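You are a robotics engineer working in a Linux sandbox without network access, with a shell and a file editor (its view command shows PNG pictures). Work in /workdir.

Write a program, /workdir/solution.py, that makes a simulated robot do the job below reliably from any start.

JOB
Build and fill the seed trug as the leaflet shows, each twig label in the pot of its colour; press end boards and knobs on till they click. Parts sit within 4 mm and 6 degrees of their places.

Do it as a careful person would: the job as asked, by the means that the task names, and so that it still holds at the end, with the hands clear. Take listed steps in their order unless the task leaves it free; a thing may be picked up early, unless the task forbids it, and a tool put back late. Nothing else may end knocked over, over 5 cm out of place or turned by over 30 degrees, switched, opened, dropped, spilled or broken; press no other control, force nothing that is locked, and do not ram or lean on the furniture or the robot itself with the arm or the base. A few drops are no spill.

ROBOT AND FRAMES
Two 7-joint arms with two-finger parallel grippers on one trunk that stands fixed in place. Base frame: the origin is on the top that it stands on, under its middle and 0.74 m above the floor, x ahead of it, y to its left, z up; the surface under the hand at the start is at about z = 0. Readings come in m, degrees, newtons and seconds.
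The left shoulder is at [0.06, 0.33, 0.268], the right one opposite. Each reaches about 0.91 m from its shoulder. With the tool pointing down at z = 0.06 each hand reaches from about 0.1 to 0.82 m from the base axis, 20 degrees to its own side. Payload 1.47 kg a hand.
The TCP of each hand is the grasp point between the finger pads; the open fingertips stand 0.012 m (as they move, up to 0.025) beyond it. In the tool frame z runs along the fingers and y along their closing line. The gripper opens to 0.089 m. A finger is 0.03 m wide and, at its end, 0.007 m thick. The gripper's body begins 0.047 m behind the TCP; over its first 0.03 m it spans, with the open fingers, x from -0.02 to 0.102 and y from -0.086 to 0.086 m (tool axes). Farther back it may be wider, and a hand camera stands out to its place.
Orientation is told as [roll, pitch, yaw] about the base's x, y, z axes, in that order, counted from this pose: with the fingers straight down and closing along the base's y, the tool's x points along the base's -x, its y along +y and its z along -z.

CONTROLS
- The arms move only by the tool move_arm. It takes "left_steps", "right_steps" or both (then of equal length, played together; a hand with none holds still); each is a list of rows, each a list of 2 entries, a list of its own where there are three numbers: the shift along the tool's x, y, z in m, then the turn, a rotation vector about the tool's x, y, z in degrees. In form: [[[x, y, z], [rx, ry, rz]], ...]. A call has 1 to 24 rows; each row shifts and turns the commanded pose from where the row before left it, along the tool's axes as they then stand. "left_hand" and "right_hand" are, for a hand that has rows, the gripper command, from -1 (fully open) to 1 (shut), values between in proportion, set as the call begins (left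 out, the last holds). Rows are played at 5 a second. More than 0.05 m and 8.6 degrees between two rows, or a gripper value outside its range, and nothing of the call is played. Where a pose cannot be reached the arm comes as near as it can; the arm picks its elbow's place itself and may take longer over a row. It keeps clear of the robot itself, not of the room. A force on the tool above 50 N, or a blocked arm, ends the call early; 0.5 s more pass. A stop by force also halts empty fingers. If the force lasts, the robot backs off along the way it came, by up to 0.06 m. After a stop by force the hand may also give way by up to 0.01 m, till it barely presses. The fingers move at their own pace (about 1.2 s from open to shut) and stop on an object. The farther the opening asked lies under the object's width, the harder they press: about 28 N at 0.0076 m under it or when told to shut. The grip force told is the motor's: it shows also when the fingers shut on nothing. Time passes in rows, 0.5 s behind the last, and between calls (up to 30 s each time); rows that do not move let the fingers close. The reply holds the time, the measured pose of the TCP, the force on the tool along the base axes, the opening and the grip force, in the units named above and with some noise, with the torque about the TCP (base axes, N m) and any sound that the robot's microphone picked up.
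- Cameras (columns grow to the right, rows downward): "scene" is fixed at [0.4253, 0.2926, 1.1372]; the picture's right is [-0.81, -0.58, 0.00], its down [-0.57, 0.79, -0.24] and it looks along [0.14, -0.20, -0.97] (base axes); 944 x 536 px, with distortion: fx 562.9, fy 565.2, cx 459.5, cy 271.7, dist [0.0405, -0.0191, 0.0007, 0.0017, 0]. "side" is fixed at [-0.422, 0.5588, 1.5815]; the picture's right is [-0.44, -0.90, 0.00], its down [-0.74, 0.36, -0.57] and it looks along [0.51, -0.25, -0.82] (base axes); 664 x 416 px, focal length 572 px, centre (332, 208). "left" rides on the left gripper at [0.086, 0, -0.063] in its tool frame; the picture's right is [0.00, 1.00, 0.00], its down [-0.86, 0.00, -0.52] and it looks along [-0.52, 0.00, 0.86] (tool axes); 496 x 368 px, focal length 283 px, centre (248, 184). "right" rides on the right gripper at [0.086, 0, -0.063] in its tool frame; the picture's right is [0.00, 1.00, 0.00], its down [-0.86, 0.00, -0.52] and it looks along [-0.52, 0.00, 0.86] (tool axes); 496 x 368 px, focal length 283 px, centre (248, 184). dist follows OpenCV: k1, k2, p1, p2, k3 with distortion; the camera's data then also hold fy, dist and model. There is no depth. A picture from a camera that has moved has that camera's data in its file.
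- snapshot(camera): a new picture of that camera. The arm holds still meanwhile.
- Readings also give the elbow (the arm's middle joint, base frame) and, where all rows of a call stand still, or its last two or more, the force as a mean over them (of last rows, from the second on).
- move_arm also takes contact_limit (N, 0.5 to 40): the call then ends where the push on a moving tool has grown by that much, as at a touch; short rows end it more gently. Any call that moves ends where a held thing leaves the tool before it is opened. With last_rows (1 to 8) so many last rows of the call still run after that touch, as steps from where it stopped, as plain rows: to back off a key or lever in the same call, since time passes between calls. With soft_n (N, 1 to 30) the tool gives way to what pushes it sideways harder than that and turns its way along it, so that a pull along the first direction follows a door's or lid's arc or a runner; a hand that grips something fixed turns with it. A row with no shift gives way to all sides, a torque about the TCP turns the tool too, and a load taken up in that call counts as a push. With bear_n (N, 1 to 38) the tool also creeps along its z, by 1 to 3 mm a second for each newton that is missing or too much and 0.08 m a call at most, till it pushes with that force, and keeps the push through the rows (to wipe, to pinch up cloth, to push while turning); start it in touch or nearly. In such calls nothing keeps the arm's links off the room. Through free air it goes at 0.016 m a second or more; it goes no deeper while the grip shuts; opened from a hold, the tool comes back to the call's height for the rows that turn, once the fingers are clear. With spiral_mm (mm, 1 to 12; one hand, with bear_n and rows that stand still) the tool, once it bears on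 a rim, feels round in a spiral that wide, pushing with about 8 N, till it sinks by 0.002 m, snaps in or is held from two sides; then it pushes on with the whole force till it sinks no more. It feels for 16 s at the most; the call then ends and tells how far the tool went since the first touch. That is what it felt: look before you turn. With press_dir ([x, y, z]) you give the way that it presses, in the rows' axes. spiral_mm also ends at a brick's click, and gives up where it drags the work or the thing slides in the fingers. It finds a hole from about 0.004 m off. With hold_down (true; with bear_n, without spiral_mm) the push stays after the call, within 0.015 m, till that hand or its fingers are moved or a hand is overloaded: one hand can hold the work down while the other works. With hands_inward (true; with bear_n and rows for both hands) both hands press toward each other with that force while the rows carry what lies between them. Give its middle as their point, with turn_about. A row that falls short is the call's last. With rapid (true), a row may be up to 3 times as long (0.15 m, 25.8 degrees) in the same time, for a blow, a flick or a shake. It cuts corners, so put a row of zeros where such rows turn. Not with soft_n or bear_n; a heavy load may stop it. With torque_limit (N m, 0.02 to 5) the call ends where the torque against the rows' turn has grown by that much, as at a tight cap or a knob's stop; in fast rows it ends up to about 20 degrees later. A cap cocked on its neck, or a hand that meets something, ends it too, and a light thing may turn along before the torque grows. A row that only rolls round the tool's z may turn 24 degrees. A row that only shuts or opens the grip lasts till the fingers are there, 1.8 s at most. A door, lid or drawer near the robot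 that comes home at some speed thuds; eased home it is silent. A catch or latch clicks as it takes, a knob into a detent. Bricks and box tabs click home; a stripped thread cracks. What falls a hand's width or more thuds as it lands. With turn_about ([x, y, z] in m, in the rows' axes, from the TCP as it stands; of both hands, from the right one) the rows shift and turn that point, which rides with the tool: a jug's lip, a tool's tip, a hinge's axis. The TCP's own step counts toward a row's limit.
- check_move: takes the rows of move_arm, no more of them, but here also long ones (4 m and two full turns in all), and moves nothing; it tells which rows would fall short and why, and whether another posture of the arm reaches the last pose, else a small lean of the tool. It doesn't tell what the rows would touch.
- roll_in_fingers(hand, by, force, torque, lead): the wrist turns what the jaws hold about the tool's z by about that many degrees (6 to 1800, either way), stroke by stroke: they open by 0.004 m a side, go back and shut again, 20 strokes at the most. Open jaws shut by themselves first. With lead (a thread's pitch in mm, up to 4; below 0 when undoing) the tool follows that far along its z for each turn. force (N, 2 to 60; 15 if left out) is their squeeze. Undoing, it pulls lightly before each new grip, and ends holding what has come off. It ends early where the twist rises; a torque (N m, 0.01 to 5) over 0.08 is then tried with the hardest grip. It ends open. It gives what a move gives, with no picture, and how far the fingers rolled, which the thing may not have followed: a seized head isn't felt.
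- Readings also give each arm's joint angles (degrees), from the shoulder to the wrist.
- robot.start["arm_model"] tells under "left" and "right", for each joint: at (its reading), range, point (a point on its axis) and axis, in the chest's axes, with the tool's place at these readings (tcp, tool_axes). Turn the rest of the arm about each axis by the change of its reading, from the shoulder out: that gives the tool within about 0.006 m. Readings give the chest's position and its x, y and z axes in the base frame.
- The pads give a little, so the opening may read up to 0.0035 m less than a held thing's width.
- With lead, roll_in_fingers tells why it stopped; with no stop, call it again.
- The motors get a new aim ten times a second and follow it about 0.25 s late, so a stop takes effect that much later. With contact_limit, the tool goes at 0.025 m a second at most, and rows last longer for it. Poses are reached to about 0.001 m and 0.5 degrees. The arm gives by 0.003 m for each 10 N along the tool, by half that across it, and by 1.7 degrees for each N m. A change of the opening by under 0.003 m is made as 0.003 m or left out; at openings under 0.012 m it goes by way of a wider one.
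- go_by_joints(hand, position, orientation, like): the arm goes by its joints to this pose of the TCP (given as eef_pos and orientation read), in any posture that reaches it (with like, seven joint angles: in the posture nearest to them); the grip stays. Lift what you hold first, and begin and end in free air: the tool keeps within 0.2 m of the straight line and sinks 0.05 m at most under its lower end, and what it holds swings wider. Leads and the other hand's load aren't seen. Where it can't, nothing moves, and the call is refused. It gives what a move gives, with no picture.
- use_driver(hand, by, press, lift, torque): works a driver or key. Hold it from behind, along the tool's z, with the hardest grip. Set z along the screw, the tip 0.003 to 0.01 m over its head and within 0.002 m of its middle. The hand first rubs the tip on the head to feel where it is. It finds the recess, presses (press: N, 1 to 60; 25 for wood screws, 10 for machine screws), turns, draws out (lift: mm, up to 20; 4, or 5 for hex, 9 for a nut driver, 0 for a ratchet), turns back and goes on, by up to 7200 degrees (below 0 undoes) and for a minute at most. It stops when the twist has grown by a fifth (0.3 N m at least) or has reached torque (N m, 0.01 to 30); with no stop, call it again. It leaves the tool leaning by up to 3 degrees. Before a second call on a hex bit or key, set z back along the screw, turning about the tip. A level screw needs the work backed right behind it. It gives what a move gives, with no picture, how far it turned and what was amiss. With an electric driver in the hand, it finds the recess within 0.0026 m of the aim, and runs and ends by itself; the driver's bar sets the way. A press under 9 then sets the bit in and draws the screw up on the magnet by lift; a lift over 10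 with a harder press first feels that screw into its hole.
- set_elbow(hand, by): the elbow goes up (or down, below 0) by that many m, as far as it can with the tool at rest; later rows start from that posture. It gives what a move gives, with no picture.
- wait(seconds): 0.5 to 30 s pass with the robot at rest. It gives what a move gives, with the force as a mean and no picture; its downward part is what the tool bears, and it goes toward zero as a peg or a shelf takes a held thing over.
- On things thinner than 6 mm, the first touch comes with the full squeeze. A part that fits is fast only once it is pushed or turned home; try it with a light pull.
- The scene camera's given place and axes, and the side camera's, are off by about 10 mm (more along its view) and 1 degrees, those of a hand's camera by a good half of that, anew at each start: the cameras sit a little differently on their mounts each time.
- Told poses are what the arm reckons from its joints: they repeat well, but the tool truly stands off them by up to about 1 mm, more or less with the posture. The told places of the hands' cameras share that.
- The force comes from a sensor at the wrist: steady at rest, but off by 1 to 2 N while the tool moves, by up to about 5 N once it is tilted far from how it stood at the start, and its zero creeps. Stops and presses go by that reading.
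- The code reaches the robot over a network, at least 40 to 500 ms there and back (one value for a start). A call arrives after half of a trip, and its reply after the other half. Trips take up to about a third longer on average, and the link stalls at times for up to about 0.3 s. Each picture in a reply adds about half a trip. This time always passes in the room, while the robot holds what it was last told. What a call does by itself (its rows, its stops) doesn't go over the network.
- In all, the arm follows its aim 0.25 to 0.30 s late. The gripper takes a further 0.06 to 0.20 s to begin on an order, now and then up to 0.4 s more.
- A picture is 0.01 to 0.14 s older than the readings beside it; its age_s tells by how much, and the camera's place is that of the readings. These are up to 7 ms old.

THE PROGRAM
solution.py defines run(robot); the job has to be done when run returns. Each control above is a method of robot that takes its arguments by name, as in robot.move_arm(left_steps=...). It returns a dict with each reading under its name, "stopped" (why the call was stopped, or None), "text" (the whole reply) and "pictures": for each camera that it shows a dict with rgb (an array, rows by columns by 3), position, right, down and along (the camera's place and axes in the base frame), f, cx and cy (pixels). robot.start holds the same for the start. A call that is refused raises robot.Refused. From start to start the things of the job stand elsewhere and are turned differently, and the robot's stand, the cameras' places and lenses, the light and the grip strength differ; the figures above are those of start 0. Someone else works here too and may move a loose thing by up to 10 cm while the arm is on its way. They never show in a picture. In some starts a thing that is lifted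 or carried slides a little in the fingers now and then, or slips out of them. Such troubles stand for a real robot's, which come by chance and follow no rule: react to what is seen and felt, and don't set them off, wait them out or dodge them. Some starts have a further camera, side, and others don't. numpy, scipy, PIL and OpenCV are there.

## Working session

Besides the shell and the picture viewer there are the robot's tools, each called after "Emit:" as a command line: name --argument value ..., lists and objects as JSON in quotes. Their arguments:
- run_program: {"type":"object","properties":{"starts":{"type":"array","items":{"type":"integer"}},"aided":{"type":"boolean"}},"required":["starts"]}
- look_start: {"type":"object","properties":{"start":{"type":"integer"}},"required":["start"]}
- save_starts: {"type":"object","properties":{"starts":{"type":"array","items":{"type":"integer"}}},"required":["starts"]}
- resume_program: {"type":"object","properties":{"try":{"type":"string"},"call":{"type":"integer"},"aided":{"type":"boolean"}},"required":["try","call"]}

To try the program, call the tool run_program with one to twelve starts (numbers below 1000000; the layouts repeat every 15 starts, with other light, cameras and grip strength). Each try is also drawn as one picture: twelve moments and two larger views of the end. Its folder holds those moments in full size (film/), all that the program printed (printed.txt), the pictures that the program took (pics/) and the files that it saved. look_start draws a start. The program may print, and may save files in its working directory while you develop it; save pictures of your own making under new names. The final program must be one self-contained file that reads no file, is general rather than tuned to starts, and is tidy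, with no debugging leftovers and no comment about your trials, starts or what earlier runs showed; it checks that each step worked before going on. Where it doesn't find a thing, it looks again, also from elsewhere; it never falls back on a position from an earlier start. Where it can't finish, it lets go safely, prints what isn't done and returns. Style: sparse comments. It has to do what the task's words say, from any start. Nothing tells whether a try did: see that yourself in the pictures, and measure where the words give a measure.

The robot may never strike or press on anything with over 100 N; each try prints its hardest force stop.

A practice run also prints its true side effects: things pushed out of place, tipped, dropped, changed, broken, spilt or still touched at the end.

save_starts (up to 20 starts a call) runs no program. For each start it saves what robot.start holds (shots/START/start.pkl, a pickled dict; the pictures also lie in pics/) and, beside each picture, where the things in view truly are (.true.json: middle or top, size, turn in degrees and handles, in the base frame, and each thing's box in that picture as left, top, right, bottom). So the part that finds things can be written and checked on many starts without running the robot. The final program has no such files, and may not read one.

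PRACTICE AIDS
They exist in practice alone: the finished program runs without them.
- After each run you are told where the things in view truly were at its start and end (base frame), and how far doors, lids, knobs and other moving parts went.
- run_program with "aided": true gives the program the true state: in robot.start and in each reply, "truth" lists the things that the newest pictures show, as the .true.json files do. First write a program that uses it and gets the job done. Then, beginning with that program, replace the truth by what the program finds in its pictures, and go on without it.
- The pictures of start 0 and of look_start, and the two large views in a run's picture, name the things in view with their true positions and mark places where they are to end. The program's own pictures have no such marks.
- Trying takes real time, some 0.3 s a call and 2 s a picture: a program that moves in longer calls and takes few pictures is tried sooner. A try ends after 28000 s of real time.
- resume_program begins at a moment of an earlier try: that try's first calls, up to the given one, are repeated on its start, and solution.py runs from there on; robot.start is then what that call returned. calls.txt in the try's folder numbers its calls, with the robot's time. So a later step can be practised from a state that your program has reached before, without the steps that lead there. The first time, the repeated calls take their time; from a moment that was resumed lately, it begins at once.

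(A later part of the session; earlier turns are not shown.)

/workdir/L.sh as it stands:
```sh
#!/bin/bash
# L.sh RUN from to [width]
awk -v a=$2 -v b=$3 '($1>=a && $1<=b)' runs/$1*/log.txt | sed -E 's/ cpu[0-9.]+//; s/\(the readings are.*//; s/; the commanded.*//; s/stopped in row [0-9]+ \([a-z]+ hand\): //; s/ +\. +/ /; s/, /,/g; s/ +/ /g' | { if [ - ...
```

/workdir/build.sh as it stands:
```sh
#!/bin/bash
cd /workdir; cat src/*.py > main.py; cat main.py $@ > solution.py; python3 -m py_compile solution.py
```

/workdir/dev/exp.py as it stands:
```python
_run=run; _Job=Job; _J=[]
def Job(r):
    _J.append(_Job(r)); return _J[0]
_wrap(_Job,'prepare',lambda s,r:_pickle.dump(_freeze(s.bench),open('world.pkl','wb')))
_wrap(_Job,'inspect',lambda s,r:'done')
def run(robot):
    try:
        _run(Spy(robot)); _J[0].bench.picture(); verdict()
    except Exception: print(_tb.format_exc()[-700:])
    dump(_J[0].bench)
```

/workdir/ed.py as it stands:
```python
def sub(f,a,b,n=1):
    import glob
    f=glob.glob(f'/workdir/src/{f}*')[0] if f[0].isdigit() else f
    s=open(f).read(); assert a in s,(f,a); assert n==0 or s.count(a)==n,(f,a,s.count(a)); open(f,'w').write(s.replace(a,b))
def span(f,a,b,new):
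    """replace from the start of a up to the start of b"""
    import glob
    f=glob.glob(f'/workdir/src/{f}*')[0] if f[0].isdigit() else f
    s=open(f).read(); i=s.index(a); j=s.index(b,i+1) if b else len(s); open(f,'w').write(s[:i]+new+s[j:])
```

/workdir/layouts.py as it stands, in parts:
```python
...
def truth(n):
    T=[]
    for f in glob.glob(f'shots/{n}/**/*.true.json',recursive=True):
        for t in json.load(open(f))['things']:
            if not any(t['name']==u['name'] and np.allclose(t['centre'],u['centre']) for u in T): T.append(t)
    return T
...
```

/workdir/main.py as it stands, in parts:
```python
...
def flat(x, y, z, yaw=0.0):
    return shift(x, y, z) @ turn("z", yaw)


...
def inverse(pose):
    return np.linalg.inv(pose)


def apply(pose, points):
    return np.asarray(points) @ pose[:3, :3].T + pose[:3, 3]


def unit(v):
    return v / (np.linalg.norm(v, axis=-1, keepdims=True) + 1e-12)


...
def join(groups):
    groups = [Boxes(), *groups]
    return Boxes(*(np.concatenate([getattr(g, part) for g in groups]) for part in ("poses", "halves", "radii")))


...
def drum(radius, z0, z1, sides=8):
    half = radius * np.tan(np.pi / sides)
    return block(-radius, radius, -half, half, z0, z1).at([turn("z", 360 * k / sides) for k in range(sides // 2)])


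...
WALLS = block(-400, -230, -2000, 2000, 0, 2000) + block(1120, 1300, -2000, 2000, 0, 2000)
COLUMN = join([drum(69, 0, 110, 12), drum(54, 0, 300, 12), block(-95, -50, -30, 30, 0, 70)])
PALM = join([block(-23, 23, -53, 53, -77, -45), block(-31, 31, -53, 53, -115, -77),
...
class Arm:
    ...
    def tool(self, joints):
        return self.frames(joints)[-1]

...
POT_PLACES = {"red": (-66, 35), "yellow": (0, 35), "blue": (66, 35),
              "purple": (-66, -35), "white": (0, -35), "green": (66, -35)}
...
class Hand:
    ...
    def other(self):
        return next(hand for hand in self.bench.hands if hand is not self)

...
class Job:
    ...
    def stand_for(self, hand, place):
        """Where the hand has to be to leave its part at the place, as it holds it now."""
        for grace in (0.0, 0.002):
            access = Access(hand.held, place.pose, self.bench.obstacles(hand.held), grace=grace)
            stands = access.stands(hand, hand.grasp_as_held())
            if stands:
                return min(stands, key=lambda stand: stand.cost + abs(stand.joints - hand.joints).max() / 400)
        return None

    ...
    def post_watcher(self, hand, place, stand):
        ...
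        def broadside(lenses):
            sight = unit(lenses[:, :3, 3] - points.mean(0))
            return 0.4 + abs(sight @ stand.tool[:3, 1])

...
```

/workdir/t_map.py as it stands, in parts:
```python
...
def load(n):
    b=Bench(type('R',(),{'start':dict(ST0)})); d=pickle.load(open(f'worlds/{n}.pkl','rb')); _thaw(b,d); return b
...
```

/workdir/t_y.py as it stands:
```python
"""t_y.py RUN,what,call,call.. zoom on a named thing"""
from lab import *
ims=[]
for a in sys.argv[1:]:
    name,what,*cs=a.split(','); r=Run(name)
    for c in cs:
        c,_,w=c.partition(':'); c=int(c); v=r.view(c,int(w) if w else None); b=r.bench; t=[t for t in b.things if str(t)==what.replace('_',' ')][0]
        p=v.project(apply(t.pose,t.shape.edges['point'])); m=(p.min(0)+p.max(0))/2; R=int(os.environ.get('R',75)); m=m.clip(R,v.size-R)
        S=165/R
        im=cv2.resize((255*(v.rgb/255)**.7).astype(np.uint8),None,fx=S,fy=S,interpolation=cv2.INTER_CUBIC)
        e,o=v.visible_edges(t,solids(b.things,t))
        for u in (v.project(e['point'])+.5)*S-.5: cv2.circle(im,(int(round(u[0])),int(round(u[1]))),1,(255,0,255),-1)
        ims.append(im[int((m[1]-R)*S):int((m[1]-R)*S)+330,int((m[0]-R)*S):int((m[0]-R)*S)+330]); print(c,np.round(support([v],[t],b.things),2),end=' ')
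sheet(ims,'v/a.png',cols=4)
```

Emit:
resume_program --try "023_start32" --call 667 --aided true

```text
start 32: the program ran to its end; ended at 1490 s after 90 calls; force stops 0; side effects: none; picture: runs/027_start32/film.png
truly, at the start (base frame, m): trug floor middle [0.487, 0.025, 0.016], turned -178.0 degrees; side slat middle [0.198, -0.038, 0.029], turned 176.0 degrees; side slat middle [0.195, -0.09, 0.029], turned 176.0 degrees; pot plate middle [0.746, -0.041, 0.012], turned -180.0 degrees; red thumb pot middle [0.664, 0.1, 0.023], turned -39.0 degrees; red twig label middle [0.238, 0.041, 0.049], turned 169.0 degrees; yellow thumb pot middle [0.442, 0.183, 0.023], turned -71.0 degrees; yellow twig label middle [0.12, 0.064, 0.049], turned 169.0 degrees; blue thumb pot middle [0.208, 0.241, 0.023], turned 140.0 degrees; blue twig label middle [0.316, 0.025, 0.049], turned 169.0 degrees; purple thumb pot middle [0.305, -0.145, 0.023], turned 11.0 degrees; purple twig label middle [0.159, 0.056, 0.049], turned 169.0 degrees; white thumb pot middle [0.606, 0.207, 0.023], turned -84.0 degrees; white twig label middle [0.198, 0.048, 0.049], turned 169.0 degrees; green thumb pot middle [0.912, 0.132, 0.023], turned -4.0 degrees; green twig label middle [0.277, 0.033, 0.049], turned 169.0 degrees
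truly, at the end (base frame, m): trug floor middle [0.487, 0.025, 0.016], turned -178.0 degrees; side slat middle [0.485, 0.096, 0.033], turned -178.0 degrees; side slat middle [0.489, -0.045, 0.033], turned -178.0 degrees; pot plate middle [0.487, 0.026, 0.035], turned -178.0 degrees; red thumb pot middle [0.554, -0.008, 0.037], turned 140.0 degrees; red twig label middle [0.553, -0.008, 0.07], turned 159.0 degrees; yellow thumb pot middle [0.488, -0.009, 0.037], turned -104.0 degrees; yellow twig label middle [0.487, -0.007, 0.07], turned 135.0 degrees; blue thumb pot middle [0.422, -0.012, 0.037], turned -152.0 degrees; blue twig label middle [0.421, -0.012, 0.07], turned 147.0 degrees; purple thumb pot middle [0.553, 0.062, 0.037], turned -17.0 degrees; purple twig label middle [0.553, 0.062, 0.07], turned 177.0 degrees; white thumb pot middle [0.487, 0.062, 0.037], turned -138.0 degrees; white twig label middle [0.487, 0.062, 0.07], turned 173.0 degrees; green thumb pot middle [0.419, 0.058, 0.037], turned -48.0 degrees; green twig label middle [0.417, 0.057, 0.07], turned 157.0 degrees
knob: the fingers did not get to the knob
knob: the fingers did not get to the knob
knob: the fingers did not get to the knob
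knob: the fingers did not get to the knob
The trug is built and filled.
TRUE board x0, slat x2 1.1/0, plate x1 1.0/0, b pot x6 2.4/0, label x6 3.2/5, andle x1 1.0/0, knob x0
real 110 s cpu 42 s
```

```bash
cd /workdir && Q=1 ./L.sh 027_start32 0 90 260 | grep -v "^ *[0-9]* PIC" | sed -E 's/hand out of reach,approached as far as the arm can: row [0-9]+ //' | cut -c1-200
```

```text
 0 FITS end board True [-0.0 0.0 -0.0 | -0.0 0.0 0.0]
 0 FITS end board True [0.0 0.0 -0.0 | -0.0 0.0 -0.0]
 0 FITS slat True [-0.0 0.0 -0.0 | 0.0 0.0 -0.0]
 0 FITS slat True [0.0 -0.0 -0.0 | 0.0 0.0 0.0]
 0 FITS pot plate True [0.0 -0.0 0.0 | -0.0 -0.0 0.0]
 0 FITS red pot True [-0.4 -0.6 0.1 | -0.0 -0.0 0.0]
 0 FITS yellow pot True [0.4 -0.3 0.1 | -0.0 0.0 0.0]
 0 FITS blue pot True [0.9 0.4 0.0 | 0.0 0.0 -0.0]
 0 FITS purple pot True [-1.0 0.1 0.0 | -0.0 0.0 -0.0]
 0 FITS white pot True [1.7 -1.7 0.2 | -0.0 -0.0 0.0]
 0 FITS green pot True [0.3 -0.2 0.1 | -0.0 0.0 -0.0]
 0 FITS red label True [-0.0 -0.0 -0.0 | 0.0 -0.0 -0.0]
 0 FITS yellow label True [0.0 0.0 0.0 | 0.0 -0.0 -0.0]
 0 FITS blue label True [-0.0 -0.0 -0.0 | 0.0 -0.0 0.0]
 0 FITS purple label True [-0.0 -0.0 0.0 | -0.0 -0.0 0.0]
 0 FITS white label True [0.0 -0.0 0.0 | -0.0 -0.0 0.0]
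 0 FITS green label True [0.0 -0.0 0.0 | 0.0 -0.0 -0.0]
 0 FITS handle True [0.0 0.0 0.0 | -0.0 -0.0 -0.0]
 0 FITS knob True [-0.0 -0.0 0.0 | 0.0 -0.0 0.0]
 0 plan_for knob left tilt 50 cost 10.2 (218.8 -319.2 0.0 y2.0 l0.0) 
 1 go_b r 0 t1307 [348.1,-55.5,441.7] F [0.0,0.6,-0.1] w88.3 q [61,-35,3,129,-44,67,-105] miss0 
 2 go_b r 0 t1309 [444.6,-450.2,347.3] F [0.0,0.8,-0.1] w88.3 q [-7,-21,2,122,-22,74,-53] miss0 
 3 go_b r 0 t1311 [164.5,-719.6,276.4] F [-0.1,0.4,-0.2] w88.3 q [-73,-6,-2,114,0,82,0] miss2 
 4 go_b l 0 t1314 [287.3,-256.6,239.5] F [-0.8,-0.7,0.0] w28.1 q [111,15,-37,125,35,-7,-20] miss0 
 5 go_b l 0 t1316 [196.1,-237.9,169.6] F [-0.5,-0.9,-0.3] w28.1 q [105,18,-16,132,53,-23,-28] miss1 
 6 go_b l 0 t1317 [205.4,-277.5,120.3] F [-1.0,-0.6,0.1] w28.1 q [100,30,-14,125,39,-25,-14] miss2 
 7 go_b l 0 t1318 [211.8,-307.1,79.7] F [-1.1,-0.6,0.0] w28.1 q [97,40,-12,117,34,-26,-8] miss1 
 9 move l 9 conta=4 t1320 [212.9,-306.9,66.9] F [-0.8,-0.9,0.0] w28.1 q [95,41,-10,117,32,-27,-7] left (row 5: the arm would meet the robot's body; short by 0.004 m and 0.0 degrees)
 11 move l 16 conta=3 t1322 [212.8,-306.7,66.6] F [-0.9,-0.8,-0.1] w28.1 q [95,41,-10,117,32,-27,-7] left (row 2: the arm would meet the robot's body; short by 0.004 m and 0.0 degrees)
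 12 move l 5 t1324 [212.4,-305.9,79.4] F [-0.8,-0.9,-0.4] w28.3 q [96,39,-12,118,33,-26,-8] 
 12 plan_for knob left tilt 60 cost 11.6 (219.1 -320.1 0.1 y2.0 l0.0) 
 13 go_b l 0 t1327 [212.2,-305.4,77.4] F [-0.9,-1.0,-0.4] w28.1 q [90,45,-3,118,31,-43,-8] miss1 
 15 move l 9 conta=4 t1329 [210.7,-306.7,75.1] F [-0.8,-1.1,0.1] w28.1 q [89,45,-3,118,30,-44,-8] left (row 4: the arm would meet the robot's body; short by 0.005 m and 0.0 degrees)
 17 move l 18 conta=3 t1330 [210.7,-306.6,75.1] F [-0.9,-1.0,0.1] w28.1 q [89,45,-3,118,30,-44,-8] left (row 2: the arm would meet the robot's body; short by 0.004 m and 0.0 degrees)
 17 plan_for knob left tilt 60 cost 14.2 (219.5 -320.2 0.1 y2.0 l0.0) 
 18 move l 1 left_=0.11 t1334 [210.7,-306.6,75.0] F [-0.9,-1.1,-0.1] w39.1 q [89,45,-3,118,30,-44,-8] 
 19 go_b l 0 t1335 [212.6,-305.1,77.6] F [-0.9,-0.9,0.0] w39.1 q [85,44,-1,120,22,-45,-6] miss1 
 21 move l 10 conta=4 t1337 [213.2,-305.2,73.0] F [-0.9,-1.0,-0.2] w39.1 q [85,44,-1,120,22,-44,-6] left (row 4: the arm would meet the robot's body; short by 0.004 m and 0.0 degrees)
 23 move l 18 conta=3 t1338 [213.2,-305.2,73.0] F [-1.0,-1.0,0.1] w39.1 q [85,44,-1,120,22,-44,-6] left (row 2: the arm would meet the robot's body; short by 0.004 m and 0.0 degrees)
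 24 move l 4 t1340 [213.1,-304.9,77.3] F [-1.1,-1.1,-0.2] w39.1 q [85,44,-2,120,22,-44,-6] 
 24 plan_for knob left tilt 50 cost 21.5 (219.6 -320.4 0.1 y2.0 l0.0) 
 25 move l 1 left_=0.36 t1343 [213.1,-304.9,77.2] F [-1.0,-1.1,0.0] w28.3 q [85,44,-2,120,22,-44,-6] 
 26 go_b l 0 t1344 [213.0,-307.7,79.8] F [-0.8,-0.8,0.2] w28.1 q [97,40,-12,117,34,-26,-9] miss2 
 28 move l 9 conta=4 t1346 [213.1,-306.6,66.2] F [-1.1,-0.8,-0.1] w28.3 q [94,41,-10,117,32,-28,-7] left (row 5: the arm would meet the robot's body; short by 0.004 m and 0.0 degrees)
 30 move l 16 conta=3 t1348 [212.6,-306.8,66.6] F [-0.7,-1.1,0.0] w28.3 q [94,41,-10,117,32,-28,-7] left (row 2: the arm would meet the robot's body; short by 0.004 m and 0.0 degrees)
 31 move l 5 t1350 [212.4,-306.9,79.7] F [-0.9,-0.8,0.0] w28.3 q [96,40,-11,118,33,-26,-8] 
 31 plan_for knob right tilt 60 cost 10.1 (219.6 -320.2 0.2 y2.0 l0.0) 
 32 move r 1 right=0.36 t1356 [165.1,-719.5,276.4] F [0.1,0.4,0.2] w28.1 q [-73,-6,-2,114,0,82,0] 
 33 go_b l 0 t1358 [205.2,-277.8,120.4] F [-0.8,-0.7,-0.4] w28.1 q [100,30,-14,125,36,-25,-11] miss1 
 34 go_b l 0 t1359 [195.8,-238.5,170.3] F [-0.9,-0.7,-0.4] w28.3 q [103,18,-14,132,51,-24,-26] miss1 
 35 go_b l 0 t1362 [651.9,203.4,280.5] F [-0.2,-0.4,-0.2] w28.1 q [15,8,-8,107,26,43,-13] miss1 
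 36 go_b l 0 t1364 [520.7,579.4,352.1] F [-0.2,-0.6,-0.2] w28.3 q [-21,3,-13,95,14,76,-7] miss9 
 37 go_b l 0 t1367 [165.1,719.4,435.9] F [0.0,-0.4,-0.2] w28.1 q [-68,-1,-6,82,0,109,0] miss7 
 38 go_b l 0 t1369 [164.5,719.4,276.6] F [0.3,-0.5,-0.3] w28.3 q [-76,-6,1,114,0,82,0] miss1 
 39 go_b r 0 t1372 [252.6,-877.6,203.1] F [-0.4,-0.6,0.0] w28.1 q [-71,7,-6,127,-76,2,3] miss5 
 40 go_b r 0 t1374 [320.2,-654.1,114.3] F [-0.1,0.5,-0.1] w28.1 q [-74,14,-5,134,-116,-38,6] miss2 
 41 go_b r 0 t1375 [181.7,-419.2,167.7] F [0.1,0.4,0.3] w28.1 q [-77,21,-3,140,-156,-78,8] miss3 
 42 go_b r 0 t1377 [215.4,-335.8,77.9] F [-0.2,0.3,0.1] w28.1 q [-73,34,2,150,-145,-56,-2] miss1 
 43 find_again leaflet False (475.1 -308.1 -0.3 y179.9 l0.0)
 43 find_again slat rack False (195.7 -56.2 -0.4 y176.9 l0.0)
 44 move r 9 conta=4 t1380 [216.0,-334.4,53.8] F [0.1,0.3,0.3] w28.1 q [-73,39,2,148,-144,-53,-4] 
 45 find_again leaflet False (475.1 -308.1 -0.3 y179.9 l0.0)
 45 find_again slat rack True (198.2 -66.7 -0.5 y176.2 l0.0)
 46 move r 14 conta=3 t1384 [216.3,-334.6,27.3] F [-0.1,0.4,0.2] w28.1 q [-74,45,1,146,-143,-50,-7] 
 47 move r 1 right=1 t1386 [216.3,-334.5,27.3] F [0.0,0.5,0.5] w20.0 q [-74,45,1,146,-143,-50,-7] 
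 48 move r 9 t1388 [215.5,-335.1,77.9] F [0.2,0.4,0.2] w20.0 q [-72,34,0,150,-144,-57,-2] 
 49 HELD knob slide [-2.5 0.2 2.6 | -0.0 0.0 -0.0] sup [[0.89,18.0]]
 49 explore 20
 50 go_b r 0 t1406 [183.7,-434.8,121.2] F [0.1,0.4,0.0] w20.0 q [-78,24,-1,138,-157,-69,19] miss3 
 51 go_b r 0 t1409 [308.0,-678.8,331.0] F [0.4,0.3,-0.1] w20.0 q [-84,-19,-3,150,-87,-45,47] miss3 
 52 REFUSED go_by_joints it found no way there; nothing moved
 53 move r 17 t1413 [249.0,-788.6,454.1] F [0.3,0.5,0.1] w20.0 q [-72,-28,-8,137,-79,-7,51] 
 54 move r 16 t1417 [173.7,-778.5,540.3] F [0.4,0.5,0.0] w20.0 q [-60,-38,-8,131,-54,30,36] 
 55 go_b r 0 t1420 [161.4,-513.8,537.0] F [0.1,0.1,-0.2] w19.6 q [-59,-57,0,114,-2,96,13] miss1 
 56 go_b r 0 t1423 [547.2,-542.6,477.3] F [0.3,0.3,0.1] w19.6 q [-20,-23,-2,127,-44,21,24] miss0 
 57 REFUSED go_by_joints it found no way there; nothing moved
 58 move r 16 t1427 [619.5,-397.8,413.9] F [0.1,0.5,0.0] w19.6 q [-15,-15,3,131,-49,0,22] 
 59 move r 15 t1431 [614.7,-236.9,339.8] F [0.4,0.5,-0.1] w19.6 q [9,-7,-11,135,-59,-16,23] 
 60 go_b r 0 t1432 [380.9,6.6,219.3] F [0.2,0.6,0.1] w19.6 q [18,10,-3,140,-86,-54,34] miss2 
 61 move l 1 left_=-1 t1435 [164.6,719.6,276.1] F [-0.1,-0.5,-0.2] w88.8 q [-76,-6,1,114,0,82,0] 
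 62 go_b l 0 t1437 [453.6,481.5,256.9] F [-0.3,-0.7,-0.2] w88.8 q [-34,5,2,107,19,88,25] miss1 
 63 go_b l 0 t1438 [455.7,94.8,259.9] F [-0.3,-1.5,0.1] w88.8 q [8,15,3,100,37,95,50] miss1 
 65 HELD knob slide [-0.2 0.1 -0.5 | -0.0 0.0 -0.0] sup [[1.0,17.0],[1.0,16.0]] carrier [1.7 1.9 0.2 | -0.1 0.0 -0.1] [[0.78,108.0],[0.71,488.0]]
 66 move r 13 conta=6 t1443 [379.4,7.5,181.7] F [0.4,0.4,0.2] w19.6 q [18,16,-3,143,-79,-55,24] 
 68 HELD knob slide [-0.2 0.3 -1.3 | -0.0 -0.1 -0.0] sup [[1.0,20.0],[0.94,16.0]] carrier [0.2 -0.5 0.2 | -0.1 -0.0 0.1] [[0.8,110.0],[0.73,459.0]]
 69 move r 13 conta=5 t1448 [379.6,7.1,167.2] F [0.3,0.4,1.5] w19.6 q [18,19,-2,144,-77,-56,20] TOUCH
 69 insert LEFT [1.3 0.1 -0.9 | 0.1 0.1 0.2]
 70 move r 8 bear_=12 soft_=1.5 t1450 [380.1,7.1,166.5] F [-0.1,0.8,12.4] w19.6 q [18,19,-2,144,-76,-57,19] 
 71 move r 8 bear_=17 soft_=1.5 t1452 [379.7,7.1,163.8] F [-0.2,0.3,15.8] w20.0 q [18,20,-2,144,-76,-57,18] heard: snap
 72 move r 1 right=0.36 t1454 [379.6,7.1,163.6] F [0.4,0.0,0.3] w28.8 q [18,20,-2,144,-76,-57,18] 
 73 move r 9 t1457 [379.8,7.8,210.9] F [0.5,0.3,0.2] w28.8 q [17,12,-2,141,-84,-54,32] 
 75 FITS knob True [0.1 0.1 0.2 | -0.8 -2.7 0.0]
 76 go_b l 0 t1459 [545.1,120.3,227.7] F [-0.7,-0.8,-0.1] w88.8 q [10,19,0,96,32,80,60] miss2 
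 78 go_b r 0 t1462 [380.4,7.0,300.4] F [0.5,0.5,0.0] w28.8 q [17,1,-2,131,-99,-54,57] miss0 
 79 go_b r 0 t1463 [643.5,-260.2,343.5] F [-0.2,0.5,-0.2] w28.8 q [5,-1,-13,125,-75,-19,43] miss11 
 80 go_b r 0 t1466 [589.7,-633.3,358.9] F [0.4,0.2,-0.2] w28.8 q [-26,-2,-3,119,-50,17,29] miss2 
 81 go_b r 0 t1469 [165.1,-719.1,316.5] F [0.4,0.3,0.0] w28.8 q [-73,-6,-2,108,0,88,0] miss2 
 82 go_b r 0 t1470 [165.2,-719.1,276.1] F [0.1,0.3,0.2] w28.8 q [-73,-6,-2,114,0,82,0] miss2 
 83 go_b l 0 t1473 [487.9,-66.7,245.5] F [0.3,0.0,-0.4] w88.8 q [51,41,-3,55,-14,101,-42] miss1 
 84 find_again label holder False (217.2 45.0 -0.2 y168.9 l0.2)
 84 FITS end board True [0.2 -0.0 -0.2 | -0.2 -0.3 0.0]
 84 FITS end board True [-0.2 0.0 -0.2 | 0.0 0.1 -0.1]
 84 FITS slat True [0.1 0.2 0.5 | 0.4 -0.0 -0.0]
 84 FITS slat True [-0.6 -0.1 0.0 | -0.6 0.0 0.1]
 84 FITS pot plate True [-0.5 -0.2 -0.8 | 0.1 -0.1 0.3]
 84 FITS red pot True [0.5 0.1 0.4 | 0.0 -0.5 -0.0]
 84 FITS yellow pot False [-2.3 -2.4 0.5 | -2.6 4.4 0.0]
 85 go_b l 0 t1480 [498.3,-45.4,155.0] F [0.3,-0.1,-0.2] w88.8 q [48,43,-4,66,-9,91,-29] miss2 
 86 FITS yellow pot True [-1.5 -2.5 0.0 | -2.6 3.6 0.0]
 86 FITS blue pot True [0.1 0.2 0.0 | 0.2 0.6 -0.0]
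 86 FITS purple pot True [0.1 0.4 0.5 | 0.7 -1.4 -0.0]
 86 FITS white pot True [1.7 -1.0 0.7 | 0.4 0.1 -0.0]
 86 FITS green pot True [0.3 -0.4 0.7 | -0.8 0.8 -0.0]
 86 FITS red label True [0.4 -2.1 1.6 | -2.7 0.1 -0.0]
 86 FITS yellow label True [0.6 -1.2 2.6 | -1.3 2.1 -0.0]
 86 FITS blue label True [1.9 0.2 2.1 | -0.5 -2.7 -0.0]
 86 FITS purple label True [0.1 3.0 1.6 | 3.7 -1.1 0.0]
 86 FITS white label True [2.3 -0.6 1.6 | -1.2 -3.3 -0.0]
 86 FITS green label True [4.7 0.1 1.7 | -0.1 -3.3 -0.0]
 86 FITS handle True [0.8 0.3 -0.1 | -0.1 -0.0 -0.1]
 86 FITS knob True [-0.1 -0.2 -0.6 | -0.2 -0.3 -0.0]
 86 FITS knob True [-0.2 0.3 -0.0 | -0.3 -0.6 0.0]
 86 inspect done
 87 go_b l 0 t1486 [499.2,-45.8,245.4] F [0.2,-0.2,-0.5] w88.8 q [47,44,-4,51,-10,105,-32] miss0 
 88 go_b l 0 t1488 [542.4,486.0,283.0] F [0.1,-0.3,0.1] w88.8 q [-13,19,-2,82,-5,94,-16] miss1 
 89 go_b l 0 t1490 [164.4,719.1,276.5] F [-0.3,-0.3,0.0] w88.8 q [-75,-6,0,114,0,82,0] miss0 
```

```bash
cd /workdir && python3 - <<'E'
from ed import *
sub('20',"drum(69, 0, 110, 12)","drum(70, 0, 110, 12)")
E
./build.sh dev/00_log.py dev/exp.py; cat > t_o.py <<'E'
from lab import *
import lab
w=lambda *a:sys.stdout.write(' '.join(map(str,a))+'\n')
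for d in sorted(sum((glob.glob(f'runs/{a}*/truth.pkl') for a in sys.argv[1:]),[])):
    T=pickle.load(open(d,'rb')); hist={}; fl=None
    for c in sorted(T):
        fl=next((t for t in T[c] if t[0]=='trug floor'),fl)
        if not fl: continue
        F=inverse(flat(*fl[1][:2],0,fl[2]))
        for n,p,yaw,tilt in T[c]:
            if p is None or not('thumb' in n or 'twig' in n): continue
            z=37 if 'thumb' in n else 70
            dd=apply(F,p)*1e3-np.array([(*q,z) for q in POT_PLACES.values()]); k=np.linalg.norm(dd,axis=1).argmin()
            if np.linalg.norm(dd[k])<8 and abs(dd[k][2])<1.5: hist.setdefault(n,[]).append((c,dd[k],tilt or 0))
    if len(hist)<12: continue
    o=[]
    for col in POT_PLACES:
        P,Lb=hist[col+' thumb pot'],hist[col+' twig label']
        o.append('%.1f>%.1f|%.1f/%.0f'%(np.linalg.norm(P[min(1,len(P)-1)][1]),np.linalg.norm(P[-1][1]),np.linalg.norm(Lb[-1][1]),Lb[-1][2]))
    w(d[5:16],' '.join(o))
E
python3 t_o.py 021 022 023; python3 - <<'E'
import pickle
T=pickle.load(open('/workdir/runs/023_start38/truth.pkl','rb')); c=max(T); print(T[c][:8])
E
```

```text
023_start32 0.4>0.4|0.9/0 1.0>1.0|3.2/4 0.4>0.4|0.8/0 0.4>0.4|1.3/0 2.4>2.4|0.2/4 0.9>0.9|2.9/3
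023_start35 1.9>0.6|1.0/0 1.3>1.1|1.1/0 0.4>1.7|1.7/0 1.1>0.6|1.4/0 1.0>1.3|1.3/0 0.4>1.7|1.0/0
023_start38 2.0>2.2|3.6/3 1.4>1.4|1.4/0 0.0>0.0|0.0/0 0.0>1.0|1.4/0 2.2>3.2|3.6/0 1.0>1.0|2.0/0
[('trug floor', [0.59, 0.024, 0.016], -180.0, 0), ('side slat', [0.59, -0.046, 0.033], -180.0, 0), ('side slat', [0.59, 0.095, 0.033], 0.0, 0), ('pot plate', [0.59, 0.026, 0.035], 180.0, 0), ('red thumb pot', [0.655, -0.009, 0.037], 89.0, 0), ('red twig label', [0.653, -0.009, 0.07], -128.0, 3), ('yellow thumb pot', [0.589, -0.01, 0.037], 177.0, 0), ('yellow twig label', [0.589, -0.01, 0.07], 179.0, 0)]
```

```bash
cd /workdir && cat > t_o2.py <<'E'
from lab import *
w=lambda *a:sys.stdout.write(' '.join(map(str,a))+'\n')
for a in sys.argv[1:]:
  run,*names=a.split(','); T=pickle.load(open(glob.glob(f'runs/{run}*/truth.pkl')[0],'rb'))
  for nm in names:
    o=[]; last=None
    for c in sorted(T):
        v={n.split()[1]:(tuple(np.rint(np.array(p)*1e3).astype(int).tolist()),tilt) for n,p,yaw,tilt in T[c] if n.startswith(nm)}
        for k,x in v.items():
            if last is None: last={}
            if last.get(k)!=x and x[0][2]<125: o.append(f'{c}{k[:2]}{x[0]}{x[1]}'.replace(' ','')); last[k]=x
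    w(run,nm,' '.join(o[-12:]))
E
python3 t_o2.py 023_start32,yellow,white,green 023_start38,red,white; grep -E "plan_for.*label|insert|FITS.*label" runs/023_start32/log.txt | tail -42 | head -24 | cut -c1-110
```

```text
023_start32 yellow 7th(442,183,23)0 7tw(120,64,49)0 233th(442,183,93)0 240th(489,-9,107)1 243th(489,-10,69)1 249th(488,-9,37)0 470tw(119,64,120)0 483tw(488,-9,111)1 486tw(487,-8,111)2 492tw(486,-7,70)4 548tw(487,-7,70)4
023_start32 white 7th(606,207,23)0 7tw(198,48,49)0 329th(605,207,93)0 337th(486,61,107)1 340th(486,61,68)1 345th(487,62,37)0 558tw(198,49,118)0 564tw(488,63,116)0 567tw(487,63,114)1 570tw(487,61,112)2 577tw(486,60,70)4
023_start32 green 389th(550,266,93)1 392th(549,266,37)1 398th(550,266,23)0 409th(549,266,93)0 421th(420,59,70)1 426th(419,58,37)1 456th(419,58,37)0 588tw(277,32,118)0 599tw(417,57,111)1 602tw(418,58,110)6 605tw(418,58,111)3 612tw(417,57,70)3
023_start38 red 7th(865,176,23)0 7tw(295,34,49)0 192th(864,175,93)0 205th(656,-10,69)0 210th(656,-9,37)0 384tw(295,34,119)1 396tw(659,-11,119)0 399tw(656,-10,112)0 406th(655,-9,37)0 406tw(653,-9,70)3
023_start38 white 7th(410,119,23)0 7tw(255,36,49)0 309th(324,142,23)0 318th(324,143,93)0 323th(590,60,106)1 326th(590,59,70)1 331th(591,61,37)0 503tw(255,34,119)0 510tw(591,62,114)1 511tw(592,62,114)1 517th(591,62,37)0 517tw(592,62,70)0
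 53 insert LEFT [-0.0 0.8 -1.7 | 0.1 0.1 -0.0] cpu0.8
 84 insert LEFT [0.5 -0.3 -1.6 | -0.1 0.1 0.0] cpu0.7
115 insert LEFT [-0.1 0.1 -0.7 | 0.3 0.1 -0.1] cpu1.4
140 insert LEFT [0.2 -0.0 -1.2 | -0.1 0.0 -0.0] cpu1.2
171 insert LEFT [0.9 -0.6 0.4 | 0.1 0.1 -0.1] cpu2.9
215 insert LEFT [-0.4 0.1 -0.6 | -0.1 -0.0 0.0] cpu0.8
246 insert LEFT [-1.0 -0.0 -0.6 | 0.2 -0.0 -0.0] cpu1.1
279 insert LEFT [-0.0 0.2 0.0 | -0.3 -0.2 0.1] cpu2.1
315 insert LEFT [0.7 0.5 -0.4 | 0.0 0.1 0.0] cpu1.2
342 insert LEFT [-0.0 -0.6 -1.3 | 0.3 -0.2 -0.0] cpu1.1
395 insert LEFT [1.1 0.1 -1.0 | -0.2 -0.1 -0.2] cpu0.1
423 insert LEFT [-0.2 -0.1 -0.4 | -0.1 -0.3 0.0] cpu1.7
427 plan_for red label left tilt 0 cost 0.2 (237.9 40.3 4.8 y168.9 l0.2)  cpu0.4
453 insert LEFT [0.0 -0.3 -1.4 | -0.1 0.1 -0.0] cpu1.5
457 FITS red label True [1.8 -0.2 -1.1 | -0.1 -1.8 -0.0]
457 plan_for yellow label right tilt 0 cost 0.3 (119.5 63.7 4.7 y168.9 l0.2)  cpu0.2
489 insert LEFT [-0.2 0.2 -1.8 | 0.0 0.5 0.0] cpu2.4
493 FITS yellow label True [0.9 -0.1 0.2 | -0.2 3.0 -0.0]
493 plan_for blue label right tilt 0 cost 0.1 (316.2 26.0 4.8 y168.9 l0.2)  cpu0.5
514 insert LEFT [0.0 -0.4 -2.9 | 0.0 0.4 0.0] cpu1.7
518 FITS blue label True [1.2 -0.5 0.0 | -0.1 -1.1 -0.0]
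518 plan_for purple label right tilt 0 cost 0.2 (159.2 56.7 4.8 y168.9 l0.2)  cpu0.3
545 insert LEFT [1.4 -0.3 -2.5 | 0.1 0.3 0.0] cpu1.9
549 FITS purple label True [1.2 0.4 -0.7 | 0.0 -0.9 -0.0]
```

```bash
cd /workdir && ./L.sh 023_start32 478 493 190; ./L.sh 023_start32 562 578 190
```

```text
478 go_b l 0 t973 [454.3,465.2,249.1] F [-0.4,-0.6,0.1] w88.8 miss0 
479 go_b l 0 t975 [446.9,143.7,231.7] F [-0.7,-1.1,-0.1] w88.8 miss1 
480 PIC left
481 PIC right
481 HELD yellow label slide [1.2 -0.1 -3.2 | -0.0 -1.0 0.0] sup [[0.93,46.0],[0.79,48.0]] carrier [0.6 -0.1 0.1 | -0.0 0.0 0.1] [[0.9,30.0],[0.86,28.0]]
482 move r 12 conta=6 t980 [487.5,-7.6,159.7] F [-0.1,0.2,0.3] w9.2 
483 PIC left
484 PIC right
484 HELD yellow label slide [3.6 0.3 -3.4 | 0.1 -2.6 0.0] sup [[0.83,47.0],[0.82,50.0]] carrier [0.2 0.2 0.0 | -0.0 0.0 0.0] [[0.81,27.0],[0.64,33.0]]
485 move r 6 conta=6 t983 [485.2,-6.3,159.8] F [-0.1,0.2,0.0] w9.2 
486 PIC left
487 PIC right
487 HELD yellow label slide [3.9 0.3 -3.3 | 0.0 -2.7 0.0] sup [[0.87,46.0],[0.86,50.0]] carrier [0.1 0.0 0.0 | -0.0 0.0 0.1] [[0.7,27.0],[0.71,35.0]]
488 move r 15 conta=5 t988 [485.6,-6.0,135.1] F [0.0,0.1,0.3] w9.2 
489 move r 14 conta=5 t992 [485.1,-5.6,118.6] F [-0.4,0.2,1.0] w9.2 TOUCH
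489 insert LEFT [-0.2 0.2 -1.8 | 0.0 0.5 0.0]
490 move r 1 right=0.59 t993 [485.1,-5.6,118.5] F [-0.3,0.6,0.3] w17.9 
491 move r 11 t996 [485.3,-5.9,194.0] F [0.1,0.1,0.3] w17.9 
492 PIC left
493 PIC right
493 FITS yellow label True [0.9 -0.1 0.2 | -0.2 3.0 -0.0]
493 plan_for blue label right tilt 0 cost 0.1 (316.2 26.0 4.8 y168.9 l0.2) 
562 PIC right
562 HELD white label slide [-4.0 0.0 3.3 | -0.0 0.3 0.0] sup [[0.88,50.0],[0.86,50.0]] carrier [0.5 -0.9 0.0 | -0.0 0.0 -0.0] [[0.96,24.0],[0.46,28.0]]
563 move r 11 conta=6 t1123 [487.7,64.7,166.6] F [0.2,0.3,0.0] w9.2 
564 PIC left
565 PIC right
565 HELD white label slide [-1.2 0.2 0.8 | 0.1 -1.4 0.0] sup [[0.75,51.0],[0.8,51.0]] carrier [1.0 -0.4 0.0 | -0.0 -0.0 0.0] [[0.91,23.0],[1.0,32.0]]
566 move r 5 conta=6 t1127 [486.5,63.4,164.4] F [0.1,0.3,0.3] w9.2 
567 PIC left
568 PIC right
568 HELD white label slide [2.1 0.6 -1.2 | 0.0 -1.9 0.0] sup [[0.79,52.0],[0.77,53.0]] carrier [0.1 0.1 0.0 | -0.0 -0.0 -0.0] [[1.0,22.0],[1.0,32.0]]
569 move r 5 conta=6 t1130 [486.8,60.7,162.1] F [-0.2,0.2,-0.2] w9.2 
570 PIC left
571 PIC right
571 HELD white label slide [-0.2 0.3 -1.3 | -0.1 -0.4 0.0] sup [[0.9,48.0],[0.71,51.0]] carrier [0.1 -0.2 0.1 | -0.0 -0.0 -0.0] [[1.0,22.0],[1.0,29.0]]
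572 move r 6 conta=6 t1134 [486.2,61.9,161.7] F [-0.3,0.3,-0.1] w9.2 
573 move r 14 conta=5 t1138 [486.5,62.4,139.6] F [-0.3,0.1,0.1] w9.2 
574 move r 14 conta=5 t1141 [487.1,63.3,120.3] F [-0.3,0.5,1.2] w9.2 TOUCH
574 insert LEFT [0.7 -0.0 -1.1 | -0.3 0.1 -0.0]
575 move r 1 right=0.59 t1142 [487.1,63.3,120.1] F [-0.3,0.6,0.4] w17.9 
576 move r 11 t1145 [487.4,63.1,193.2] F [0.0,0.4,0.0] w17.9 
577 PIC left
578 PIC right
578 FITS white label True [3.1 0.0 -0.9 | 0.8 0.0 -0.0]
578 plan_for green label right tilt 0 cost 0.2 (276.8 34.5 4.8 y168.9 l0.2) 
```

```bash
cd /workdir && R=50 python3 t_y.py 023_start32,yellow_label,485,486,491,492 023_start32,white_label,569,570,576,577
```

```text
Traceback (most recent call last):
  File "/workdir/t_y.py", line 7, in <module>
    c,_,w=c.partition(':'); c=int(c); v=r.view(c,int(w) if w else None); b=r.bench; t=[t for t in b.things if str(t)==what.replace('_',' ')][0]
                                        ~~~~~~^^^^^^^^^^^^^^^^^^^^^^^^^
  File "/workdir/lab.py", line 33, in view
    s.call=call; name,d=s.snaps[call]; b=s.bench
                        ~~~~~~~^^^^^^
KeyError: 485
```

```bash
cd /workdir && R=65 python3 t_y.py 023_start32,yellow_label,483:486,484:486 023_start32,white_label,567:570,568:570 023_start32,green_label,599,600,602,603; grep -E "HELD green label|SAY" runs/023_start32/log.txt | cut -c1-150 | head
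```

```text
483 [ 0.87 47.  ] 484 [ 0.4 53. ] 567 [ 0.54 50.  ] 568 [ 0.68 62.  ] 599 [ 0.57 54.  ] 600 [ 0.58 50.  ] 602 [ 0.76 54.  ] 603 [ 0.74 50.  ] 588 HELD green label slide [-2.6 0.1 5.0 | -0.0 -0.9 -0.0] sup [[0.77, 53.0]]
593 HELD green label slide [3.1 0.5 0.8 | -0.1 -5.1 0.0] sup [[0.75, 60.0], [0.75, 53.0]] carrier [-0.0 -0.5 0.0 | -0.0 -0.0 0.2] [[0.48, 27.0], [0.82
597 HELD green label slide [4.1 0.1 -2.6 | -0.0 -0.8 -0.0] sup [[0.83, 52.0], [0.78, 50.0]] carrier [0.7 -0.1 -0.0 | -0.0 0.0 0.1] [[0.54, 28.0], [0.8
600 HELD green label slide [5.7 0.3 -2.9 | -0.1 -5.4 0.0] sup [[0.67, 54.0], [0.78, 50.0]] carrier [-0.1 0.2 0.0 | -0.0 0.0 -0.0] [[0.65, 26.0], [0.82
603 HELD green label slide [4.5 -0.0 -2.0 | -0.2 -2.9 -0.0] sup [[0.85, 54.0], [0.82, 50.0]] carrier [-0.0 -0.0 0.0 | 0.0 0.0 -0.1] [[0.62, 26.0], [0.
606 HELD green label slide [4.7 0.0 -2.8 | -0.1 -3.1 -0.0] sup [[0.81, 53.0], [0.8, 50.0]] carrier [0.1 0.2 0.0 | -0.0 0.0 -0.1] [[0.73, 26.0], [0.93,
```

View /workdir/v/a.png

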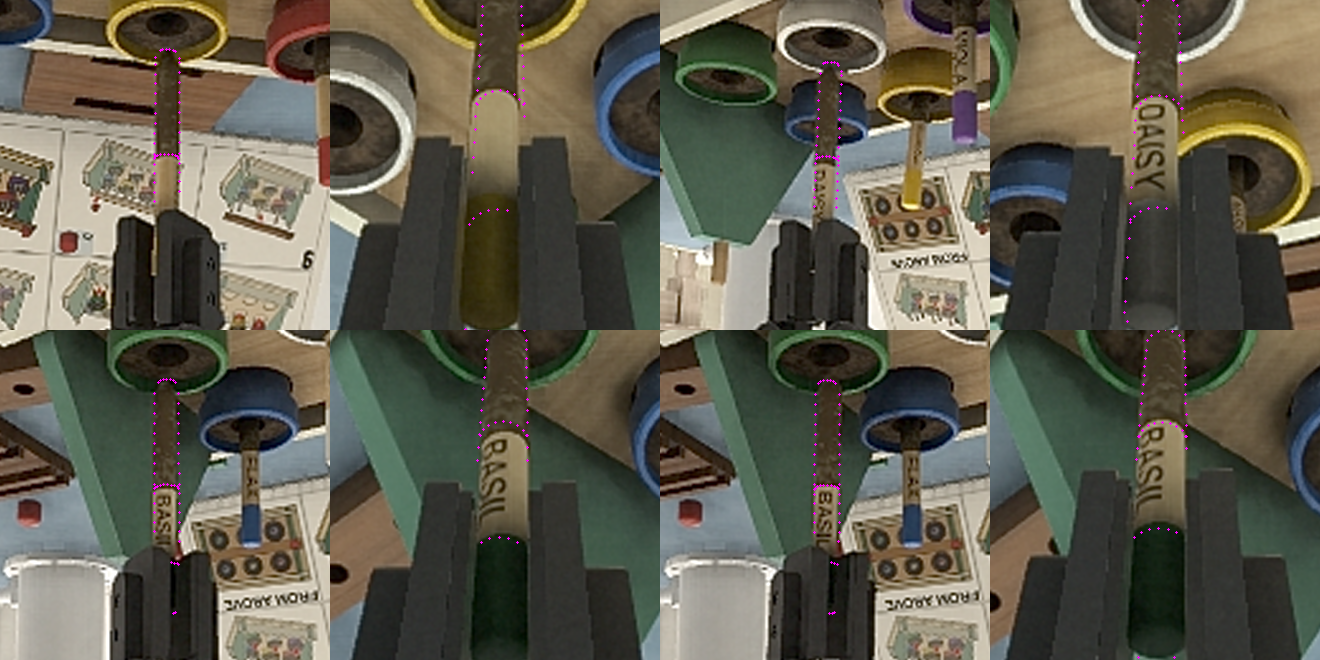

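```bash
cd /workdir && python3 - <<'E'
from ed import *
sub('80','''        """Where the hand has to be to leave its part at the place, as it holds it now."""
        for grace''','''        """Where the hand has to be to leave its part at the place as it holds it now, broadside to the other hand."""
        def cost(stand):
            broadside = abs(stand.tool[:2, 1] @ unit((hand.other.arm.shoulder * [0, 1, 0] - stand.tool[:3, 3] / 2)[:2]))
            return stand.cost + abs(stand.joints - hand.joints).max() / 400 - 0.8 * broadside

        for grace''')
sub('80',"return min(stands, key=lambda stand: stand.cost + abs(stand.joints - hand.joints).max() / 400)","return min(stands, key=cost)")
sub('80',"return 0.4 + abs(sight @ stand.tool[:3, 1])","return 0.25 + abs(sight @ stand.tool[:3, 1])")
E
for d in runs/*/; do grep -H "slipped out" $d/printed.txt 2>/dev/null; done | sed -E 's#runs/##; s#/+printed.txt##; s/:.*the ([a-z ]*) slipped.*/ \1/' | sort | uniq -c | awk '{printf "%s; ", $0}' | sed 's/  */ /g'; echo; grep -l "built and filled" runs/*/printed.txt | wc -l; ls runs | wc -l; grep -h "not where it was" runs/*/printed.txt | sed -E 's/.*the ([a-z ]*) is not.*/\1/' | sed -E 's/^(red|yellow|blue|green|white|purple) //' | sort | uniq -c
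```

```text
 1 015_start3 blue pot; 1 020_start33 blue pot; 1 022_start43 handle; 1 022_start43 pot plate; 1 023_start32 green pot; 1 023_start38 green pot; 
10
79
      1     raise Trouble(f"the {thing} is not where it was")
      2 floor
      1 handle
      7 pot
      4 slat
```

```bash
cd /workdir && for r in 020_start33 022_start43 023_start32 023_start38; do grep -n -B3 -A1 "left the tool" runs/$r/log.txt | sed -E 's/^[0-9]+[-:]//; s/ q \[[^]]*\]//; s/\(the readings.*//; s/ cpu.*//; s/ +/ /g' | cut -c1-190; grep -E "bears_out" runs/$r/log.txt | cut -c1-100; echo; done
```

```text
430 PIC left
431 . move l 10 conta=3 t920 [130.1, -193.6, 59.9] F [0.1, 0.2, -0.5] w62.8 
432 . move l 1 left_=1 t923 [130.2, -193.7, 60.1] F [0.3, 0.3, -0.1] w46.5 
433 . move l 11 t925 [130.3, -193.4, 129.4] F [0.2, 0.1, -0.7] w28.8 stopped in row 10 (left hand): the held thing left the tool; the commanded pose is now the measured one
433 SAY blue pot: the blue pot slipped out of the left hand
440 bears_out blue pot False (92.6 -158.1 14.6 y-128.8 l76.0) cpu0.0
441 bears_out blue pot False (79.8 -173.5 14.6 y-103.7 l76.0) cpu0.0
442 bears_out blue pot False (275.0 -227.2 14.6 y-106.5 l76.0) cpu0.0
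444 bears_out blue pot False (197.8 -63.6 14.6 y-150.2 l76.0) cpu0.0
447 bears_out blue pot False (103.0 -175.3 46.5 y75.1 l180.0) cpu0.0
488 bears_out blue pot True (122.3 -192.3 15.1 y-127.5 l76.7) cpu0.5

203 PIC left
204 . move l 8 conta=3 t460 [799.7, 254.1, 27.7] F [0.5, 0.0, -0.1] w58.8 
205 . move l 1 left_=1 t461 [799.7, 254.3, 28.0] F [0.4, 0.5, 0.4] w24.4 
206 . move l 11 t464 [800.6, 253.5, 90.9] F [0.9, -0.1, -0.5] w0.0 stopped in row 8 (left hand): the held thing left the tool; the commanded pose is now the measured one
207 . move l 4 t465 [800.3, 253.5, 98.6] F [0.3, -0.1, -0.7] w0.0 
--
606 PIC right
607 . move r 10 conta=3 t1305 [851.4, -128.7, 31.2] F [2.2, 0.8, -0.6] w42.0 
608 . move r 1 right=1 t1307 [851.3, -128.7, 30.9] F [1.9, 0.9, -1.0] w22.0 
609 . move r 9 t1309 [851.3, -129.2, 79.2] F [1.9, 0.9, -0.7] w0.0 stopped in row 7 (right hand): the held thing left the tool; the commanded pose is now the measured one
610 . move r 1 right=-1 t1311 [851.3, -129.2, 79.3] F [1.8, 0.8, -0.8] w88.8 
216 bears_out pot plate True (846.5 241.5 0.1 y122.8 l0.0) cpu0.3
616 bears_out handle True (863.5 -128.8 -0.4 y161.2 l0.6) cpu0.3

358 PIC left
359 . move l 13 conta=3 t736 [899.2, 135.1, 54.2] F [-0.6, -0.2, -0.4] w62.8 
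360 . move l 1 left_=1 t738 [899.1, 134.6, 54.2] F [-0.7, -0.3, -0.1] w46.5 
361 . move l 11 t740 [899.2, 134.5, 91.4] F [-0.5, -0.7, -0.2] w26.5 stopped in row 5 (left hand): the held thing left the tool; the commanded pose is now the measured one
362 . move l 7 t742 [899.4, 134.2, 124.0] F [-0.6, -0.6, -0.2] w0.0 
194 bears_out red pot True (642.2 51.8 0.3 y-0.9 l2.4) cpu0.5
367 bears_out green pot True (911.1 130.9 1.4 y169.2 l0.7) cpu0.1

340 PIC left
341 . move l 10 conta=3 t692 [554.5, 166.8, 60.7] F [-0.2, 0.1, 0.5] w62.8 hardest press of base, trunk or arm so far: 33 N
342 . move l 1 left_=1 t694 [554.5, 166.8, 60.9] F [-0.3, 0.0, 0.5] w46.0 hardest press of base, trunk or arm so far: 33 N
343 . move l 11 t696 [554.9, 165.8, 129.5] F [-0.5, 0.2, 0.2] w25.4 hardest press of base, trunk or arm so far: 33 N | stopped in row 11 (left hand): the held thing left the tool; the comman
344 . move l 1 left_=-1 t699 [554.9, 166.0, 129.3] F [-0.5, 0.1, 0.3] w88.9 hardest press of base, trunk or arm so far: 33 N
346 bears_out green pot False (541.1 196.4 46.5 y92.0 l180.0) cpu0.0
348 bears_out green pot True (553.1 170.8 15.6 y-160.2 l77.1) cpu0.2
```

```bash
cd /workdir && for f in runs/02*/log.txt; do n=$(grep -n -m1 "hardest press" $f | cut -d: -f1); [ -n "$n" ] && { echo $f $(grep -o "hardest press[^|]*" $f | tail -1); sed -n "$((n-1)),$((n))p" $f | sed -E 's/ +/ /g; s/hardest press of base, trunk or arm//' | cut -c1-200; }; done
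```

```text
runs/023_start38/log.txt hardest press of base, trunk or arm so far: 33 N
154 . move r 11 conta=3 t341 [809.9, -30.0, 36.7] F [0.0, 0.2, 0.1] w58.9 q [11, 71, 13, 50, 30, 36, -72] the right forearm leant on something, up to 26 N
155 . move r 4 conta=4 t342 [807.8, -28.6, 30.5] F [0.5, 0.0, -0.5] w58.9 q [11, 72, 13, 50, 30, 36, -72] the right forearm leant on something, up to 34 N |  so far: 33 N
```

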